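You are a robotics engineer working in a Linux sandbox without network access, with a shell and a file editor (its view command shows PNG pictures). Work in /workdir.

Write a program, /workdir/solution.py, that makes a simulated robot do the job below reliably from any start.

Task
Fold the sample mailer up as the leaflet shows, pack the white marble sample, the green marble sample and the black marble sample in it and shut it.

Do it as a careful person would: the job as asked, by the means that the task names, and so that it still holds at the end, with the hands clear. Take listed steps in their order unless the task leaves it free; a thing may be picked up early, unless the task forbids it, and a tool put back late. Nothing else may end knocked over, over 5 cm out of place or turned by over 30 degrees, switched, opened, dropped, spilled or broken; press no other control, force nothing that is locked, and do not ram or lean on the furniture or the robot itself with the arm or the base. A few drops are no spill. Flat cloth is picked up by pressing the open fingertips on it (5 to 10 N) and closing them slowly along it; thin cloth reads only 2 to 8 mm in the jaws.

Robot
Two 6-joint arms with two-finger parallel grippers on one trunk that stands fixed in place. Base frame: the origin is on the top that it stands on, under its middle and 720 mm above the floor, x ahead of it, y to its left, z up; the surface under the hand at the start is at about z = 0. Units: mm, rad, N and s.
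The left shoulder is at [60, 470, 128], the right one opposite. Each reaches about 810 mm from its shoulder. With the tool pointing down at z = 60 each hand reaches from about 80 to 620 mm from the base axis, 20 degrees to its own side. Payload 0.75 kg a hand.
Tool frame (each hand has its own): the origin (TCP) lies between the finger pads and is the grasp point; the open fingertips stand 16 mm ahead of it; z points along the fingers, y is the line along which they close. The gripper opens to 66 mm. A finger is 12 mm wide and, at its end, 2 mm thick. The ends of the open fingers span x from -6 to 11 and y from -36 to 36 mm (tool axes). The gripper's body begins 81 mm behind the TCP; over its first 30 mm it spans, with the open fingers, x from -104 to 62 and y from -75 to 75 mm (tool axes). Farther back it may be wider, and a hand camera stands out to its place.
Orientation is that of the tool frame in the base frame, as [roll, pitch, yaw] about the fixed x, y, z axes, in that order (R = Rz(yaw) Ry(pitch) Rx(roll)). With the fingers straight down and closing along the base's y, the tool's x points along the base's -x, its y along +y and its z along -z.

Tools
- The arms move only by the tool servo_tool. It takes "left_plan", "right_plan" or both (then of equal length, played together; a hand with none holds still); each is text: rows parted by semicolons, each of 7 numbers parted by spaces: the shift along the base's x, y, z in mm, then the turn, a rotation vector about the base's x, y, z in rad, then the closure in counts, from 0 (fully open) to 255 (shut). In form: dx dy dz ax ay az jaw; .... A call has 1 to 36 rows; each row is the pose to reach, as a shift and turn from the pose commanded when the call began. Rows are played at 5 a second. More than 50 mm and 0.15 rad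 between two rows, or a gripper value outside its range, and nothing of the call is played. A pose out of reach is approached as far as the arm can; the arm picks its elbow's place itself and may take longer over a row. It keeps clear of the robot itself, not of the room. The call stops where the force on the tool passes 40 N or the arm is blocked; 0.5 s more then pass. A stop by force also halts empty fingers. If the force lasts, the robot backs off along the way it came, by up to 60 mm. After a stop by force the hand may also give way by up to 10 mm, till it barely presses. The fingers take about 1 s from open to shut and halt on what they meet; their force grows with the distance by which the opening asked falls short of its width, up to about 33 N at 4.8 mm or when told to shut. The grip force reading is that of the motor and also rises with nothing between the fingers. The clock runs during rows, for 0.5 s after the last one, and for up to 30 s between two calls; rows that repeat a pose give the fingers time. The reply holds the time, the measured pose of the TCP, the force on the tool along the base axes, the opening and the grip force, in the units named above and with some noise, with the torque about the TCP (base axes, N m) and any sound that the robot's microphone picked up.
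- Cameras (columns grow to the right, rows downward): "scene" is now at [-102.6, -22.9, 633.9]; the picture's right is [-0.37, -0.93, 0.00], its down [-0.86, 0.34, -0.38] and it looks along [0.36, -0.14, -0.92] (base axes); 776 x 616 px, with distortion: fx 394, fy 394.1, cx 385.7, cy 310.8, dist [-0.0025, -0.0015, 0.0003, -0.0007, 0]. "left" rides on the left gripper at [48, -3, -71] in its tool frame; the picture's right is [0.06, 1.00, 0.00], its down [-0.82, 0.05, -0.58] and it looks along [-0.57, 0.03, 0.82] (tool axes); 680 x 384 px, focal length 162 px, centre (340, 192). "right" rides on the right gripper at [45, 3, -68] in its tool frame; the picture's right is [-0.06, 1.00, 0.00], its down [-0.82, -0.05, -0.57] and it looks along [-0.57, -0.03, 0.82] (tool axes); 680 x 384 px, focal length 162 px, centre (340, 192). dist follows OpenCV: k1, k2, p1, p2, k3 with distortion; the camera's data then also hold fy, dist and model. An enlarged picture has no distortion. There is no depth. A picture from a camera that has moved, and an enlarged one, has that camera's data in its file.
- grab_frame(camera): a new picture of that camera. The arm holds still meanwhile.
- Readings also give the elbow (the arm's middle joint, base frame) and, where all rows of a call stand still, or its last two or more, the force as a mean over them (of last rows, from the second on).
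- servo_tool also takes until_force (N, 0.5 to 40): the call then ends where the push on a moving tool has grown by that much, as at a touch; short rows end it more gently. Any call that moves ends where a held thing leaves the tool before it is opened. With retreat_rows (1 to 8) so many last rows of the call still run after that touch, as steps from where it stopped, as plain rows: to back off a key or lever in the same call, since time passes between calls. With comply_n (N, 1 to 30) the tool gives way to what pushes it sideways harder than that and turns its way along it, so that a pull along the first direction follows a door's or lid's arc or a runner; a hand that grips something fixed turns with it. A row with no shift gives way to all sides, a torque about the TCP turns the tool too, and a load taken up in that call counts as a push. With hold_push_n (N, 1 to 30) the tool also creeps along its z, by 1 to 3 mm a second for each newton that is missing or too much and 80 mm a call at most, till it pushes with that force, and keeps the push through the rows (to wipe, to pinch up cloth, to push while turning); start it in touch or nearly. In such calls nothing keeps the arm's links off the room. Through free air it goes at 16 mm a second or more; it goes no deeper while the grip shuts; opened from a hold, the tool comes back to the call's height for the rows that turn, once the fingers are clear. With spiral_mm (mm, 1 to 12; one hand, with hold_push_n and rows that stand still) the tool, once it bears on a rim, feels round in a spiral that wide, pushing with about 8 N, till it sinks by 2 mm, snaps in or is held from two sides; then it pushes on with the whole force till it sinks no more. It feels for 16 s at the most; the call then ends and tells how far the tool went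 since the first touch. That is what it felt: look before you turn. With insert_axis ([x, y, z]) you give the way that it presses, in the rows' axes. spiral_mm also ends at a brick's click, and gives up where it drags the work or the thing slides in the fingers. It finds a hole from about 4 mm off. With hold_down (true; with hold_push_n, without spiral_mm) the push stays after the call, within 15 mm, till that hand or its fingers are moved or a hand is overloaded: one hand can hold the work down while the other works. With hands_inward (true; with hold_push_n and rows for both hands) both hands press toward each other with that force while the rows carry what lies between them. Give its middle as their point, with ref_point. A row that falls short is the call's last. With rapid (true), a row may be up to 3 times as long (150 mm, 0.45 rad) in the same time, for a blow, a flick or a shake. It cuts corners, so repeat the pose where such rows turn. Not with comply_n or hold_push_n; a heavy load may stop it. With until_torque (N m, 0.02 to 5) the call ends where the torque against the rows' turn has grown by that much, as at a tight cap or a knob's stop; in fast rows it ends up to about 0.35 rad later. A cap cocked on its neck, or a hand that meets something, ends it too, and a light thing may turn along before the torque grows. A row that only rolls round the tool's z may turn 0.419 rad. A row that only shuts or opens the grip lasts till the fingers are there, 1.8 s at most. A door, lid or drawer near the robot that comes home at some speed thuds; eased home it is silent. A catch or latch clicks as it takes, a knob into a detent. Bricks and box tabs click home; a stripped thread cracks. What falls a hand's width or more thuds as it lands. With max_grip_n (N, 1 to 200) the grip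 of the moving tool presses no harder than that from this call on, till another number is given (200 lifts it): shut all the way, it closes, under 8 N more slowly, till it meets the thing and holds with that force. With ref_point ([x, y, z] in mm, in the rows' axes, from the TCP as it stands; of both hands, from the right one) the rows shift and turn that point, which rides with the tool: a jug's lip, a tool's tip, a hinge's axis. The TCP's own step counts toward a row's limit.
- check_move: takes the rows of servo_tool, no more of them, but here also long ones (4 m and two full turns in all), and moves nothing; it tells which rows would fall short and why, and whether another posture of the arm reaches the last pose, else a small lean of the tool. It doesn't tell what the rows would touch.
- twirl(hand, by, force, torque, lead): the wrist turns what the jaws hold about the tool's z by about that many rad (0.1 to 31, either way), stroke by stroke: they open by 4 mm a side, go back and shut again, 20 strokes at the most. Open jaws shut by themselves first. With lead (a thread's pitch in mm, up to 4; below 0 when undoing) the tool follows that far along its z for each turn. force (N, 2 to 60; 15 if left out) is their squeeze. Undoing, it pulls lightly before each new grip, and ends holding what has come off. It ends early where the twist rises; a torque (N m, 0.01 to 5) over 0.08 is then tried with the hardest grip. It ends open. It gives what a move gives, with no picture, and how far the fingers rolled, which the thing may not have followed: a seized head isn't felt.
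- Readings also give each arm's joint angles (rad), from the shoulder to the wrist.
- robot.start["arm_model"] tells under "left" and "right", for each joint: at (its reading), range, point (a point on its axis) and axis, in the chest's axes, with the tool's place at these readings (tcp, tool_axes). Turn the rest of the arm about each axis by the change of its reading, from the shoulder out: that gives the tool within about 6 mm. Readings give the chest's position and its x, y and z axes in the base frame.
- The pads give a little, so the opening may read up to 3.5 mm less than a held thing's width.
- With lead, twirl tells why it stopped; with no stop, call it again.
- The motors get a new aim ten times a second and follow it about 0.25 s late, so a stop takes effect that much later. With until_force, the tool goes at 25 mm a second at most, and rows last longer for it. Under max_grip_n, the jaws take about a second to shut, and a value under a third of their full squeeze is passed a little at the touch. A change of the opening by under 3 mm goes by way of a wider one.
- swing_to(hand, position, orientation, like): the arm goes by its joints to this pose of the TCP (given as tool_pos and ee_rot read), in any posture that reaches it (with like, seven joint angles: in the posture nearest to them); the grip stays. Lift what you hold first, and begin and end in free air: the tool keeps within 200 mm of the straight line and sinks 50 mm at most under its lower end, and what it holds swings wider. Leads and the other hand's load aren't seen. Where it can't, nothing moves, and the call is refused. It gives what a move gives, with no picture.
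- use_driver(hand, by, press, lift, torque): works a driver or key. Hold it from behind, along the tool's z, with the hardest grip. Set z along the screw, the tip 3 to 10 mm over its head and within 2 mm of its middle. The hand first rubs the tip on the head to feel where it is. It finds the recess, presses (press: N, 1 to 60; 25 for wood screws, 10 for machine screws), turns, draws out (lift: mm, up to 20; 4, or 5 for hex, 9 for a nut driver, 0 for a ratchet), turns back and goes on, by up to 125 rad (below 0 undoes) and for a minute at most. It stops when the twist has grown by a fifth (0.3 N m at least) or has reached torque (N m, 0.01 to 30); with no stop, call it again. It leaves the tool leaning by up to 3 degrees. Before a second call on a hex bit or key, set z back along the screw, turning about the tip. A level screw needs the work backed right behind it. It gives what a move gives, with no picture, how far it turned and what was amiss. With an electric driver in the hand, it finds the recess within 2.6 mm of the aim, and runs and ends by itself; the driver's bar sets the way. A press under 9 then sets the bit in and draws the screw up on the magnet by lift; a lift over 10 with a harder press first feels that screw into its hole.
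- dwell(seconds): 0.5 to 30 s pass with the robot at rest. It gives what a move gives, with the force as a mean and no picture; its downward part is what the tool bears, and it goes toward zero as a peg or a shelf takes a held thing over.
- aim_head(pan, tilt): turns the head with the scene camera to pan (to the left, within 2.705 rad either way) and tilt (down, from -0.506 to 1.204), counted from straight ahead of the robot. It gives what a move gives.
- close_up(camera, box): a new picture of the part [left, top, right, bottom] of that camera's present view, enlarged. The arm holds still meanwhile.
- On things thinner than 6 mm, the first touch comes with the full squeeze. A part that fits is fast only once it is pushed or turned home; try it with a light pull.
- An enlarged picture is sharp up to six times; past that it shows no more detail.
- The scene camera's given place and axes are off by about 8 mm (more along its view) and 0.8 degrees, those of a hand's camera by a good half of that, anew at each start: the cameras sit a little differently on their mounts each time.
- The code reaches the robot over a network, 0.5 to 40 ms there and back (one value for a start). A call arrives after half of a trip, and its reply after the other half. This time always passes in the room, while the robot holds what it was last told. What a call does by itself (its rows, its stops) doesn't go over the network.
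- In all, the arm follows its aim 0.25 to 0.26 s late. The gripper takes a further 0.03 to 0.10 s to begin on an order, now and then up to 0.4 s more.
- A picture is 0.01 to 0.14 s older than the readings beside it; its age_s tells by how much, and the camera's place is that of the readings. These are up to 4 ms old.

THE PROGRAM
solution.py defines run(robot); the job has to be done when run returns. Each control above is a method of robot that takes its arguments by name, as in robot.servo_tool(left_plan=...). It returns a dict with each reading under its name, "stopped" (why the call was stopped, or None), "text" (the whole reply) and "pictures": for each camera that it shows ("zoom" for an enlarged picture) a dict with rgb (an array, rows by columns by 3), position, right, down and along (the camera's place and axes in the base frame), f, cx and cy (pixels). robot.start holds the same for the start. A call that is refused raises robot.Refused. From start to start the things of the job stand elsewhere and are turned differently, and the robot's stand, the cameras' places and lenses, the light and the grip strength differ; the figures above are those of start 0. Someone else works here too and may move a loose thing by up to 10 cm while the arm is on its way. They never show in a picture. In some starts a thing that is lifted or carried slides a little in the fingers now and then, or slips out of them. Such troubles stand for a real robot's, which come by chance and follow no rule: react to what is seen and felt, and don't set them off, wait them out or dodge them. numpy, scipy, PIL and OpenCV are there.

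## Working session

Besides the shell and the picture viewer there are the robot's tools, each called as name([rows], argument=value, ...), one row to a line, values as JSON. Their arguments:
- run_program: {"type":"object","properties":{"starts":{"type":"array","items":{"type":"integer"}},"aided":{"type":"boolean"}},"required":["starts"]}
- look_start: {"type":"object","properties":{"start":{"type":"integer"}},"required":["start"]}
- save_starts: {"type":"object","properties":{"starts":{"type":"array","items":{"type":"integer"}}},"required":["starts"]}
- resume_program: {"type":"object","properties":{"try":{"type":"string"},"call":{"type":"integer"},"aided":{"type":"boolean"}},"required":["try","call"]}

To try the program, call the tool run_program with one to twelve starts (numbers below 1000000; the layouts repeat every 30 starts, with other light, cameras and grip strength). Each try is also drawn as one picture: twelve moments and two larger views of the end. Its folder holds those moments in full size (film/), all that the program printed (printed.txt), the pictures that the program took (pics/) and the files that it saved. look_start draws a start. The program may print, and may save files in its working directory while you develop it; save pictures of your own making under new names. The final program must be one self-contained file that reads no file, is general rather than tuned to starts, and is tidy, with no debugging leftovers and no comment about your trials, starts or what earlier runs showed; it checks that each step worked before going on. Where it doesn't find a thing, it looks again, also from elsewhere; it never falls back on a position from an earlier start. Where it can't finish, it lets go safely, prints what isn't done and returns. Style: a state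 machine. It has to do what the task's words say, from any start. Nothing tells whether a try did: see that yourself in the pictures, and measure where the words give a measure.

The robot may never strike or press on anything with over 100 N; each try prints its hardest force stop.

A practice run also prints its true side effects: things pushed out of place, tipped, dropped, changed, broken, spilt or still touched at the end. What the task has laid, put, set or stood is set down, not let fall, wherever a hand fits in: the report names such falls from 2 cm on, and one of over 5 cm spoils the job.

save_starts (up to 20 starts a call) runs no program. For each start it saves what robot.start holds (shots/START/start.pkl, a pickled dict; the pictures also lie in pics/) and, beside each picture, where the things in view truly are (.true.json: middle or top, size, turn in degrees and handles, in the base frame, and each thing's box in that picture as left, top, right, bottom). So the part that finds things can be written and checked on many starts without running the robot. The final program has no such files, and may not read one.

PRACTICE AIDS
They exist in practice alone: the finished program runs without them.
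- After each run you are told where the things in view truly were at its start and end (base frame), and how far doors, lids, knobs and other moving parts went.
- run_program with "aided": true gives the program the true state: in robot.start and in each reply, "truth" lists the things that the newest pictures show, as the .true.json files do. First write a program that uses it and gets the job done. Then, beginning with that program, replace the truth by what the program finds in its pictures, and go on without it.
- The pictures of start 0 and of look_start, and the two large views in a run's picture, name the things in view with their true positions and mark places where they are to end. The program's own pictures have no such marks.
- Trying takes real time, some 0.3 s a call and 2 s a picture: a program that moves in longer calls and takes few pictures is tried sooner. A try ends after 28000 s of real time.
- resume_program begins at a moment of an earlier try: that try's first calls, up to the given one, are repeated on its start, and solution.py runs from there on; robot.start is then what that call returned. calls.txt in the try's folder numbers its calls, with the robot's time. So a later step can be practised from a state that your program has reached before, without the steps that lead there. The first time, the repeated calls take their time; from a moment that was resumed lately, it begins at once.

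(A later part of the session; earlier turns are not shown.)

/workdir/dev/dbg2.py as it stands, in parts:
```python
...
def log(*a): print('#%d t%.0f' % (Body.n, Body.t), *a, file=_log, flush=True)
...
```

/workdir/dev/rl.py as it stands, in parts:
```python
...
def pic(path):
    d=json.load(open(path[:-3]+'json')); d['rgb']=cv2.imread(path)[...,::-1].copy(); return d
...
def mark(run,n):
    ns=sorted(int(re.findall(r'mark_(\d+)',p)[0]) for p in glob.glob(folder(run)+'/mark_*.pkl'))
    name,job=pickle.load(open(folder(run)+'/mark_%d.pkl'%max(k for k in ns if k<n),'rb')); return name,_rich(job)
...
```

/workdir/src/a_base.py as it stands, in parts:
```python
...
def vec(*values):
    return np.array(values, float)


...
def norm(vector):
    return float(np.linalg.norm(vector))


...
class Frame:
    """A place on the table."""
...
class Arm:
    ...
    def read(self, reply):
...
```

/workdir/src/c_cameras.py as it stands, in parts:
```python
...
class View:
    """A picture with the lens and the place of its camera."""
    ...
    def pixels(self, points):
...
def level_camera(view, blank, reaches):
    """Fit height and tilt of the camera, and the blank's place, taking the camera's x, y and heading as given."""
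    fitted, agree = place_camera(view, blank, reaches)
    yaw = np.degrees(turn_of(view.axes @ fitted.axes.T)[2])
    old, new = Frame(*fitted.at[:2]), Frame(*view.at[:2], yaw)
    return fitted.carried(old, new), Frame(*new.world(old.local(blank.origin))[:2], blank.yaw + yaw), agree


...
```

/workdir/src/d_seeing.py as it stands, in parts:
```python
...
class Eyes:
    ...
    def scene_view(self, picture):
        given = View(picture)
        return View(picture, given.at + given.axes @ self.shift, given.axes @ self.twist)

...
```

```bash
cd /workdir; dev/L 060_start94 505 580 200 | grep -v STATE | head -30;  dev/L 060_start95 0 130 210 | grep -v STATE| head -60
```

```text
/workdir/runs/060_start94
#506 t843 w roll_side 1654 fw=89 row=90 rwt=82 riw=97 low=86 lwt=4 liw=4 | l F[-1. 4. -1.] g65.6
#509 t847 w roll_side 1656 fw=89 row=90 rwt=82 riw=97 low=88 lwt=92 liw=36 | l F[-0. 2. 2.] g47.8
#519 t863 !! lock_side:1669<side_walls:1568 heard: click, click
#527 t878 look (225.2 2.2 0.5) bare 0 b=85 lo=89 ro=89
#527 t878 true (233 1 0) low=90 lwt=81
#528 t878 look (225.4 2.2 0.5) bare 0 b=85
#528 t878 true (233 1 0) low=90 lwt=81
#530 t878 samples white 0.94 (121.9 252.9 87.1) green 0.82 (55.9 255.1 88) black 0.80 (257 368.1 -3.1) black 0.76 (5.4 242.3 86) black 0.73 (58.8 384.7 2.6)
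#530 t878 true (136 254 -94) (70 256 86) (20 244 86)
#532 t883 samples black 0.75 (321.9 451.3 26.3)
#532 t883 true (136 254 -94) (70 256 86) (20 244 86)
#532 t883 FAILED look_closely:1294<pick:1300<park:1356<pack:1694 the black sample is not where it was seen
#538 t889 look (225.3 2.3 0.5) bare 0 b=85
#538 t889 true (233 1 0) low=90 lwt=81
#540 t889 samples white 0.94 (121.9 252.9 87) green 0.82 (56 255.2 87.7) black 0.80 (256.9 368.6 -3.6) black 0.75 (5.3 242.4 87.1) black 0.75 (60.9 384.4 2.7)
#540 t889 true (136 254 -94) (70 256 86) (20 244 86)
#542 t894 samples black 0.77 (322.8 450.5 26)
#542 t894 true (136 254 -94) (70 256 86) (20 244 86)
#542 t894 FAILED look_closely:1294<pick:1300<park:1356<pack:1694 the black sample is not where it was seen
#548 t900 look (225.4 2.3 0.5) bare 0 b=85
#548 t900 true (233 1 0) lwt=81
#550 t900 samples white 0.94 (121.9 253 87.3) green 0.82 (55.9 255.1 87.4) black 0.80 (256.8 368.2 -4.5) black 0.76 (5.3 242.2 85.7) black 0.73 (58.8 384.7 2.6)
#550 t900 true (136 254 -94) (70 256 86) (20 244 86)
#552 t905 samples black 0.74 (325.1 448.2 25.5)
#552 t905 true (136 254 -94) (70 256 86) (20 244 86)
#552 t905 FAILED look_closely:1294<pick:1300<park:1356<pack:1694 the black sample is not where it was seen
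#558 t911 look (225.5 2.4 0.4) bare 0 b=85
#558 t911 true (233 1 0) low=90 lwt=81
#560 t911 samples white 0.94 (122.1 252.9 87.1) green 0.82 (55.9 255.1 88) black 0.80 (256.5 368.4 -3.6) black 0.76 (5.3 242.3 85.9) black 0.75 (61.5 385 2.6)
/workdir/runs/060_start95
#5 t4 look (167.1 -325.5 -13) bare 1648 
#5 t4 true (175 -325 -12) 
#7 t4 look (167 -325.7 -13) bare 1733 
#7 t4 true (175 -325 -12) 
#11 t7 look (164.8 -329.6 -12.9) bare 1792 
#11 t7 true (175 -325 -12) 
#15 t10 look (168.5 -321 -12.8) bare 1434 
#15 t10 true (175 -325 -12) 
#18 t12 samples green 0.89 (260 -82.6 108.6) white 0.85 (104.1 37.1 68.9) black 0.81 (286 79.9 25.6)
#18 t12 true (102 48 -111) (265 -75 -72) (292 96 -152)
#19 t12 samples green 0.89 (260.1 -82.7 107.9) white 0.84 (103.9 37 68.3) black 0.82 (287.2 80.6 25.3)
#19 t12 true (102 48 -111) (265 -75 -72) (292 96 -152)
#21 t22 samples black 0.92 (280.6 96.9 31.6) black 0.78 (204.9 136.6 131.6) black 0.76 (264.1 -7.3 48.3)
#21 t22 true (102 48 -111) (265 -75 -72) (292 96 -152)
#23 t29 samples green 0.89 (259.9 -81.9 107) white 0.85 (104 36.9 68.8) black 0.82 (287.4 80.7 24.8)
#23 t29 true (102 48 -111) (265 -75 -72) (292 96 -152)
#23 t29 FAILED pick:1305<park:1356<clear_table:1387 the cameras do not agree on the black sample
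#24 t29 samples green 0.89 (259.8 -82.6 108.2) white 0.85 (103.9 37 67) black 0.82 (286.7 80.1 24.1)
#24 t29 true (102 48 -111) (265 -75 -72) (292 96 -152)
#26 t39 samples black 0.92 (287.7 82 32.2) black 0.77 (261.4 -10 47.2) black 0.76 (204.9 136.1 130.5)
#26 t39 true (102 48 -111) (265 -75 -72) (292 96 -152)
#28 t40 samples black 0.92 (290 82.9 33.1)
#28 t40 true (102 48 -111) (265 -75 -72) (292 96 -152)
#48 t66 samples green 0.90 (260.1 -82.7 108.1) black 0.87 (8.6 259.2 81.6) white 0.84 (104 37.1 67.6)
#48 t66 true (102 48 -111) (265 -75 -72) (0 281 -98)
#50 t72 samples white 0.95 (113.8 29.2 75.1) black 0.79 (204.9 59.4 43.7) black 0.70 (59.5 113.2 139.6)
#50 t72 true (102 48 -111) (265 -75 -72) (0 281 -98)
#52 t76 samples green 0.89 (259.9 -82.2 108.1) black 0.87 (8.8 260 81.7) white 0.86 (104.2 36.7 68.2)
#52 t76 true (102 48 -111) (265 -75 -72) (0 281 -98)
#52 t76 FAILED pick:1305<park:1356<clear_table:1387 the cameras do not agree on the white sample
#53 t76 samples green 0.89 (259.8 -82.6 108.2) black 0.87 (8.8 259.4 81.8) white 0.84 (104.3 37.4 67.5)
#53 t76 true (102 48 -111) (265 -75 -72) (0 281 -98)
#55 t83 samples white 0.95 (103.6 36 75.1) black 0.80 (203.5 58.5 43.7)
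#55 t83 true (102 48 -111) (265 -75 -72) (0 281 -98)
#57 t85 samples white 0.96 (103.9 38.8 75.3) black 0.78 (186.5 55.9 51.6)
#57 t85 true (102 48 -111) (265 -75 -72) (0 281 -98)
#78 t115 samples green 0.89 (259.8 -82.6 108.2) black 0.87 (9 259.5 81.6) white 0.85 (76.7 251.4 80.6)
#78 t115 true (71 272 83) (265 -75 -72) (0 281 -98)
#80 t122 samples white 0.94 (48.8 259.9 89) black 0.78 (141.9 185.7 153) black 0.72 (-15 207.4 56.5)
#80 t122 true (71 272 83) (265 -75 -72) (0 281 -98)
#82 t127 samples green 0.89 (260.1 -83 107.8) black 0.87 (8.9 259.6 81.6) white 0.85 (76.7 251.4 80.8)
#82 t127 true (71 272 83) (265 -75 -72) (0 281 -98)
#82 t127 FAILED pick:1305<park:1356<clear_table:1387 the cameras do not agree on the white sample
#83 t127 samples green 0.88 (259.8 -82.6 108.2) black 0.87 (9 260.2 81.7) white 0.84 (76.9 252.5 80.6)
#83 t127 true (71 272 83) (265 -75 -72) (0 281 -98)
#85 t135 samples white 0.95 (77.4 255.5 88.9) black 0.79 (142.1 185.4 152.8) black 0.77 (10.3 255.8 89.4)
#85 t135 true (71 272 83) (265 -75 -72) (0 281 -98)
#87 t136 samples white 0.94 (81.2 255.3 89.4) black 0.78 (140.1 210 112.8) black 0.76 (14.8 256.5 90.7)
#87 t136 true (71 272 83) (265 -75 -72) (0 281 -98)
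#111 t164 samples green 0.88 (259.9 -82.6 108.7) black 0.75 (3.3 260.8 81.7) white 0.72 (50.2 263.1 81.4)
#111 t164 true (43 283 83) (265 -75 -72) (-7 282 -98)
#114 t166 samples green 0.90 (257 -86.2 108) black 0.75 (1.3 256.8 82) white 0.72 (47.3 258.2 79.9)
#114 t166 true (43 283 83) (265 -75 -72) (-7 282 -98)
#117 t169 samples green 0.90 (260.7 -78 108.1) black 0.76 (4.3 266.4 81) white 0.73 (50.6 267.5 80.4)
#117 t169 true (43 283 83) (265 -75 -72) (-7 282 -98)
#117 t169 FAILED clear_table:1384 the white sample is not to be seen
#120 t172 samples green 0.89 (259.6 -82.4 107.7) black 0.75 (3.2 260.4 81.2) white 0.72 (49.4 262.2 81.1)
#120 t172 true (43 283 83) (265 -75 -72) (-7 282 -98)
#123 t175 samples green 0.89 (257.2 -86.9 107.8) black 0.74 (1 256.7 81.5) white 0.71 (47.1 258 80.2)
```

```bash
cd /workdir; dev/L 060_start109 690 9999 170 | grep -v "samples"; dev/T 060_start109 715 732 170
```

```text
/workdir/runs/060_start109
#690 t1127 look (197 -33.9 1.5) bare 5 l=2 t=44 lw=0 rw=1
#690 t1127 true (211 -23 1) rlw=2
#690 t1127 STATE lid cpu 70
#691 t1127 look (197 -33.8 1.5) bare 3 l=2 t=44 lw=-0 rw=1
#691 t1127 true (211 -23 1) rlw=2
#725 t1220 !! close_lid:1800<lid:1773 stopped in row 12 (right hand): force at 40 N 
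#730 t1228 STATE lid cpu 71
#731 t1228 look (188.1 -29.3 -1.5) bare 19 l=28 t=49 lw=27 rw=87
#731 t1228 true (202 -19 -2) llw=26 rlw=88
#741 t1256 !! free_lid:1783<lid:1772 stopped in row 6 (left hand): the held thing left the tool; the commanded pose is now the measured one
#744 t1265 !! close_lid:1791<lid:1773 stopped in row 26 (right hand): the held thing left the tool; the commanded pose is now the measured one
#758 t1299 wait close_lid:1802<lid:1773 lbe=89 lwt=92 liw=87 low=90 lfe=90 bw=84 fw=89 tf=76 rlw=96
#761 t1307 STATE lid cpu 73
#762 t1307 look (235.6 -12.8 -17.7) bare 4519 l=39 t=100 lw=55 rw=73
#762 t1307 true (236 -17 125) rlw=96
#764 t1307 look (221.2 -27.2 124.6) bare 8 l=-9 t=72 lw=94 rw=94
#764 t1307 true (236 -17 125) rlw=96
#776 t1342 STATE lid cpu 75
#777 t1342 look (195.3 -28.3 0.8) bare 0 l=-7 t=100 lw=17 rw=96
#777 t1342 true (210 -18 1) llw=15 rlw=96
#801 t1409 wait close_lid:1802<lid:1773 tf=84 fw=89 l=95 rwt=84 rfe=90 rlw=97 riw=96 row=90 lwt=92 bw=87 rbe=90 lfe=90
#804 t1417 STATE lid cpu 76
#805 t1417 look (189.7 -28.6 1.3) bare 12 l=90 t=79 lw=-4 rw=97
#805 t1417 true (206 -18 2) llw=-29
#808 t1423 look (190.5 -31.4 2.2) bare 0 l=92 t=77
#808 t1423 true (206 -18 2) bw=87 fw=89 l=91 lfe=90 liw=87 llw=-29 low=90 lwt=92 tf=88
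#809 t1428 END cpu 78
#809 t1428 true (206 -18 2) llw=-29
#809 t1428 [('(226 -26 -178)', 11, 0, ((20), (-9))), ('(223 45 -178)', 11, 0, ((19), (62))), ('(225 10 -178)', 11, 0, ((20), (27)))]
#715 t1187 fold_wing_flat:1779<lid:1771 | l [52 48 118] e[3.9 0.9 0] F[-1 3 0] g16.9
#716 t1189 free_lid:1783<lid:1772 | r [48 -48 118] e[0.3 -0.3 0.3] F[1 2 -1] g43.6
#717 t1191 free_lid:1784<lid:1772 | r [48 -135 118] e[-0.3 0.1 0.2] F[2 2 -1] g43.7
#718 t1197 close_lid:1791<lid:1773 | r [55.7 -29.2 215] e[-0.8 -1.6 -1.6] F[-2 -3 -1] g38.0
#719 t1199 close_lid:1791<lid:1773 | r [57.2 -8 205.9] e[0.6 0.5 -0.2] F[0 0 1] g38.0
#720 t1202 follow:1789<close_lid:1792<lid:1773 | r [41.5 -8 164] e[2.5 -0.7 6.8] F[2 2 4] g40.8
#721 t1203 free_lid:1783<close_lid:1794<lid:1773 | l [48 48 118] e[3 -0 1.1] F[2 -2 -0] g44.5
#722 t1206 free_lid:1784<close_lid:1794<lid:1773 | l [48 135 118] e[1.1 -1 0.3] F[1 -2 -1] g44.5
#723 t1210 close_lid:1795<lid:1773 | l [44.2 432.8 200] e[1.8 0.6 1.1] F[0 1 -3] g44.5
#724 t1217 follow:1789<close_lid:1796<lid:1773 | r [-26.9 -8 70.3] e[18.9 5.4 26] F[4 -4 21] g49.0
#725 t1220 close_lid:1800<lid:1773 | r [-10 -1.6 102.8] e[0 0 0] F[0 -2 4] g65.9
#726 t1221 let_go:1230 | r [-10 -1.6 102.8] e[0.3 0.2 0.2] F[1 -2 2] g65.9
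#727 t1222 let_go:1230 | r [-15.7 -27.2 156.8] e[1.4 1.4 4.6] F[-1 0 -1] g65.9
#728 t1223 let_go:1230 | r [-14.4 -25.8 161.4] e[0.5 0.5 3.4] F[-1 -3 -1] g65.9
#729 t1228 let_go:1230 | r [73 -388.2 230] e[0.7 0.8 4.2] F[-2 -1 -2] g65.9
#731 t1228 look:1241<lid:1751 close_up
#732 t1234 fold_wing_flat:1777<lid:1771 | r [30.5 -135 118] e[1.1 -0.5 0.8] F[1 -1 1] g40.0
```

```bash
cd /workdir; dev/L 060_start115 655 745 170 | grep -v "samples"; dev/T 060_start115 662 705 170
```

```text
/workdir/runs/060_start115
#655 t1062 look (201.6 3.6 1) bare 0 l=1 t=91 lw=1 rw=1
#655 t1062 true (214 6 1) lwt=82 rlw=1
#655 t1062 STATE lid cpu 62
#656 t1062 look (201.4 3.4 1) bare 0 l=1 t=90 lw=1 rw=1
#656 t1062 true (214 6 1) lwt=82 rlw=1
#679 t1112 !! free_wing:1716<lid:1770 stopped in row 1 (right hand): the held thing left the tool; the commanded pose is now the measured one
#703 t1170 wait close_lid:1802<lid:1773 tf=110 l=34 rlw=92 rwt=82 fw=89 bw=91 riw=97 row=90 lwt=94 rfe=90 llw=22
#706 t1178 STATE lid cpu 64
#707 t1178 look (163.3 -17.9 -0.4) bare 0 l=87 t=-7 lw=85 rw=84
#707 t1178 true (161 -16 0) llw=24 rlw=92
#712 t1186 look (148.9 -18.1 -1.2) bare 756 l=27 t=52
#712 t1186 true (161 -16 0) bw=91 fw=89 l=18 lbe=90 lfe=90 liw=85 llw=24 low=90 lwt=94 tf=66
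#723 t1211 STATE lid cpu 66
#724 t1211 look (197.7 24 11.2) bare 0 l=31 t=63 lw=25 rw=109
#724 t1211 true (211 26 11) lbe=90 llw=24 lwt=94
#734 t1231 STATE lid cpu 67
#735 t1231 look (198.6 17.7 -0) bare 0 l=24 t=36 lw=24 rw=86
#735 t1231 true (212 20 -1) llw=24 low=90 lwt=94
#662 t1074 grip_wing:1712<lid:1763 | r [58.7 -104 122] e[1.3 -1.9 -0.5] F[2 2 0] g1.9
#663 t1079 grip_wing:1710<lid:1764 | l [58.3 129 165.3] e[-1 1.2 -0.7] F[0 0 1] g44.1
#664 t1080 grip_wing:1710<lid:1764 | l [58.3 129 165.3] e[-1.1 1.3 -1.9] F[-1 2 -0] g44.1
#665 t1080 grip_wing:1710<lid:1764 | l [58.3 129 165.3] e[-0.1 0.3 -0.5] F[-3 2 -2] g44.1
#666 t1082 grip_wing:1711<lid:1764 | l [58.6 104 122] e[2 -0 0] F[1 -1 2] g44.1
#667 t1083 grip_wing:1712<lid:1764 | l [58.6 104 122] e[1.4 -0.3 -0.5] F[2 -2 0] g1.8
#668 t1086 lid:1765 | l [36.9 92.5 122] e[1.1 0.3 -0.2] F[-1 4 -0] g1.8 | r [36.9 -92.5 122] e[0.5 -1.8 -0.2] F[-1 -4 2] g1.9
#669 t1092 lid:1767 | l [36.9 92.5 122] e[0.4 0.7 0.1] F[1 -4 -2] g1.8
#670 t1097 lid:1767 | r [36.9 -92.5 122] e[-0.7 -0.8 0.4] F[2 5 0] g1.9
#671 t1098 free_wing:1716<lid:1770 | r [36.9 -92.5 122] e[-2.2 0.5 -1.4] F[-2 -3 -0] g23.7
#672 t1099 free_wing:1717<lid:1770 | r [12.3 -109.7 174] e[-0.4 -0.4 1] F[-0 0 -2] g23.7
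#673 t1105 fold_wing_flat:1777<lid:1771 | r [50 -135 118] e[0.3 -1 0.8] F[1 -0 2] g40.7
#674 t1106 fold_wing_flat:1777<lid:1771 | r [50 -135 118] e[0.3 -1.5 -1.5] F[-0 -1 0] g40.7
#675 t1106 fold_wing_flat:1777<lid:1771 | r [50 -135 118] e[0.6 -0.9 -0.6] F[-0 -0 1] g40.7
#676 t1107 fold_wing_flat:1777<lid:1771 | r [50 -135 118] e[0.3 0 -0.2] F[0 -1 -1] g40.7
#677 t1110 fold_wing_flat:1778<lid:1771 | r [50 -48 118] e[-2.9 -1.9 -1.7] F[-3 -3 -0] g40.8
#678 t1112 fold_wing_flat:1779<lid:1771 | r [52 -48 118] e[-1.7 -1.4 -1.4] F[-3 -2 -2] g17.9
#680 t1114 free_wing:1716<lid:1770 | l [36.9 92.5 122] e[0.1 0.5 -1.7] F[-0 2 0] g23.8 | r [52 -48 118] e[1.8 -0.4 -2.8] F[-2 -3 2] g14.7
#680 t1114 free_wing:1716<lid:1770 | l [36.9 92.5 122] e[0.1 0.5 -1.7] F[-0 2 0] g23.8
#681 t1115 free_wing:1717<lid:1770 | l [12.3 109.7 174] e[2.3 2 -2.2] F[1 0 -1] g23.8
#682 t1121 fold_wing_flat:1777<lid:1771 | l [50 135 118] e[0.4 0.4 -1.4] F[1 -0 1] g40.9
#683 t1121 fold_wing_flat:1777<lid:1771 | l [50 135 118] e[-1.3 1.2 -2] F[2 -1 -0] g40.9
#684 t1122 fold_wing_flat:1777<lid:1771 | l [50 135 118] e[0.3 0.5 2] F[0 1 -1] g40.9
#685 t1123 fold_wing_flat:1777<lid:1771 | l [50 135 118] e[0 -0 0.1] F[-2 2 -0] g40.9
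#686 t1126 fold_wing_flat:1778<lid:1771 | l [50 48 118] e[0.2 1.5 -0.7] F[-2 2 0] g40.9
#687 t1127 fold_wing_flat:1779<lid:1771 | l [52 48 118] e[3.6 2.9 -0.8] F[-0 1 0] g15.1
#688 t1129 free_lid:1783<lid:1772 | r [48 -48 118] e[0.5 -1.4 -2.5] F[2 2 0] g44.1
#689 t1132 free_lid:1784<lid:1772 | r [48 -135 118] e[0 -1.3 -4] F[3 3 -1] g44.1
#690 t1138 close_lid:1791<lid:1773 | r [55.7 -29.2 215] e[2 -1.6 -3.5] F[-2 -3 -2] g37.5
#691 t1139 close_lid:1791<lid:1773 | r [57.2 -8 205.9] e[0.9 -2.6 -1] F[2 3 1] g37.5
#692 t1140 close_lid:1791<lid:1773 | r [57.2 -8 205.9] e[1.4 -0.3 -3.8] F[-1 -4 -1] g37.5
#693 t1141 close_lid:1791<lid:1773 | r [57.2 -8 205.9] e[-0.9 0.9 5.8] F[2 3 0] g37.5
#694 t1142 close_lid:1791<lid:1773 | r [57.2 -8 205.9] e[-1.4 0.5 -4.2] F[0 0 2] g37.5
#695 t1144 follow:1789<close_lid:1792<lid:1773 | r [41.5 -8 164] e[2.1 0.4 4.7] F[3 4 4] g41.3
#696 t1146 free_lid:1783<close_lid:1794<lid:1773 | l [48 48 118] e[1 1 1.1] F[3 -2 -1] g44.2
#697 t1148 free_lid:1784<close_lid:1794<lid:1773 | l [48 135 118] e[0.4 0.2 -0.5] F[2 -2 -0] g44.2
#698 t1153 close_lid:1795<lid:1773 | l [35.8 396 200] e[0.1 1.8 -1.4] F[-0 1 -1] g44.2
#699 t1159 follow:1789<close_lid:1796<lid:1773 | r [-26.9 -8 70.3] e[19.3 5.7 22.4] F[3 -3 19] g48.4
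#700 t1162 close_lid:1800<lid:1773 | r [-53 -8 62] e[39.3 9.9 34.7] F[8 -3 31] g66.1
#702 t1170 close_lid:1802<lid:1773 grab_frame
#703 t1170 close_lid:1802<lid:1773 grab_frame
#704 t1172 close_lid:1803<lid:1773 | r [-53 -8 85] e[12.1 4.9 14] F[4 0 5] g66.0
#705 t1173 close_lid:1804<lid:1773 | r [-53 -60 150] e[-2.6 0.2 -4.6] F[-0 3 0] g66.0
```

```bash
cd /workdir/dev; cat > tl.py <<'E'
exec(open('rl.py').read())
seen=set()
for d in sorted(glob.glob('/workdir/runs/05[6-9]_*')+glob.glob('/workdir/runs/060_*')):
    s=d.split('start')[-1]
    if s in seen or not glob.glob(d+'/pics/005_zoom.png') or not glob.glob(d+'/pics/004_scene.png'): continue
    seen.add(s); L=open(d+'/log.txt').read().split('\n')
    g=lambda l:[tuple(map(float,m)) for m in re.findall(r'\(([-\d.]+) ([-\d.]+) ([-\d.]+)\)',l)]
    F=Frame(*g(L[1])[0]); T=g(L[2])[0]; k=[k for k,l in enumerate(L) if ' samples ' in l][0]; TS=g(L[k+1])
    z=View(pic(d+'/pics/005_zoom.png')); f,B,agree=level_camera(z,F,(22,12,6,3,2,2))
    sh,tw=(f.at-z.at)@z.axes,z.axes.T@f.axes; o=View(pic(d+'/pics/004_scene.png')); o2=View(o.picture,o.at+o.axes@sh,o.axes@tw)
    # where true points show under either camera, using the late calibration + truth offset as reference
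    try: name,job=mark(d.split('/')[-1],100000)
    except Exception: continue
    if len(job.calibrated)<2: continue
    ref=job.eyes.scene_view(o.picture); k=[k for k,l in enumerate(L) if 'STATE front_wall' in l][0]; off=vec(*g(L[k+2])[0][:2],0)-vec(*g(L[k+1])[0][:2],0)
    P=np.array([(200,0,0),(50,266,0),(300,300,0),(450,-100,0),(100,-250,0)],float); px=ref.pixels(P-off)
    def err(v):
        ray=np.c_[(px-v.centre)/v.focal,np.ones(len(px))]@v.axes.T; return np.linalg.norm(v.at-ray*(v.at[2]/ray[:,2:])-P,axis=1).round().astype(int)
    print(s,'agree',agree,'raw',err(o),'early',err(o2),'late',round(norm(off)),'anchored',round(norm(off+(job.body.arms['left'].shift+job.body.arms['right'].shift)*(.5,.5,0))))
E
python3 tl.py; cd ..; for s in 90 91 92 108 114 116 118; do grep "follow.*close_lid" runs/060_start$s/trace.txt | tail -1 | sed 's/  */ /g; s/.*| //'; done;  for s in 73 74 75 76 79 80 81 82 83 87; do grep "follow.*close_lid" runs/059_start$s/trace.txt | tail -1 | sed 's/  */ /g; s/.*| //'; done
```

```text
60 agree 200 raw [12 11 13 13 17] early [12 11 11 14 12] late 6 anchored 4
61 agree 213 raw [3 6 5 2 7] early [11 11 13 12  8] late 9 anchored 3
64 agree 141 raw [19 17 24 28 17] early [12 11 12 14 12] late 9 anchored 1
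65 agree 163 raw [15 12 16 20 14] early [6 5 5 7 6] late 9 anchored 1
71 agree 227 raw [4 9 9 1 6] early [17 17 19 18 15] late 14 anchored 3
72 agree 202 raw [21 24 23 20 20] early [10 10 11  9  9] late 15 anchored 4
73 agree 228 raw [ 8  3  6 11  9] early [11 12 13 12  9] late 10 anchored 2
74 agree 227 raw [ 9  9 14 12  9] early [14 13 14 17 14] late 9 anchored 3
75 agree 242 raw [10 12 11  8  7] early [11 10 11 12  9] late 15 anchored 1
76 agree 183 raw [10 11 12  9 11] early [14 15 14 15 15] late 11 anchored 2
79 agree 222 raw [16 13 17 23 17] early [ 9 10 13 10 11] late 6 anchored 1
80 agree 202 raw [11 12 11 11  9] early [17 21 21 17 15] late 13 anchored 6
81 agree 227 raw [ 5  8 10  5  6] early [6 5 5 7 5] late 7 anchored 4
82 agree 180 raw [ 9  6  7 14 10] early [14 14 16 15 11] late 12 anchored 7
83 agree 254 raw [12 13 16 13 13] early [5 7 8 5 5] late 4 anchored 3
84 agree 183 raw [14 14 13 14 14] early [17 16 17 20 17] late 12 anchored 8
87 agree 198 raw [15 14 14 15 14] early [16 15 16 16 15] late 19 anchored 6
108 agree 213 raw [4 1 5 9 4] early [13 13 12 15 14] late 12 anchored 6
109 agree 130 raw [ 6 10 10  2  9] early [10 10  7  9 10] late 20 anchored 2
115 agree 259 raw [11 11 11 12 14] early [18 17 17 21 18] late 14 anchored 7
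90 agree 239 raw [10 10 12 12  9] early [3 2 2 5 3] late 6 anchored 3
91 agree 238 raw [6 8 6 6 3] early [19 20 22 20 17] late 16 anchored 2
92 agree 178 raw [14 13 13 15 16] early [16 14 16 19 15] late 11 anchored 3
93 agree 217 raw [21 21 26 24 19] early [11 13 12  9 10] late 12 anchored 2
94 agree 167 raw [14 14 13 16 16] early [14 13 14 17 15] late 10 anchored 3
r [-26.9 -8. 70.3] e[-2.1 3.2 1.2] F[1. 0. 1.] g48.7
r [-26.9 -8. 70.3] e[-3.9 3.6 2. ] F[-3. -1. 5.] g46.2
r [-26.9 -8. 70.3] e[-2.3 3.8 1.6] F[-1. 1. 4.] g45.9
r [-26.9 -8. 70.3] e[-2.3 3.5 -0.9] F[-0. 1. 2.] g46.6
r [-26.9 -8. 70.3] e[-6.3 2.1 4.2] F[-2. -0. 5.] g47.0
r [-26.9 -8. 70.3] e[-4.8 2.8 1. ] F[-2. 2. 7.] g49.2
r [-26.9 -8. 70.3] e[-5.1 3.1 2.6] F[-1. -0. 4.] g45.4
r [-26.9 -8. 70.3] e[0.7 3.8 9.5] F[1. 4. 2.] g45.5
r [-26.9 -8. 70.3] e[-5. 2.4 1. ] F[-2. 0. 3.] g46.0
r [-26.9 -8. 70.3] e[-3. 2.9 4.7] F[-1. 0. 4.] g46.1
r [-26.9 -8. 70.3] e[-2. 3.9 4.7] F[-2. 1. 3.] g45.9
r [-26.9 -8. 70.3] e[-3.8 2.7 0.2] F[0. 0. 3.] g45.9
r [-26.9 -8. 70.3] e[-2. 1.2 5.7] F[-2. 2. 3.] g46.1
r [-26.9 -8. 70.3] e[-3.2 3.2 3.1] F[-1. 0. 4.] g44.7
r [-26.9 -8. 70.3] e[-4.3 4.4 4.8] F[-1. 1. 5.] g46.1
r [-26.9 -8. 70.3] e[-3.2 2.5 2.5] F[-0. -1. 4.] g46.9
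r [-26.9 -8. 70.3] e[-4.1 4.4 -2. ] F[0. 2. 4.] g45.2
```

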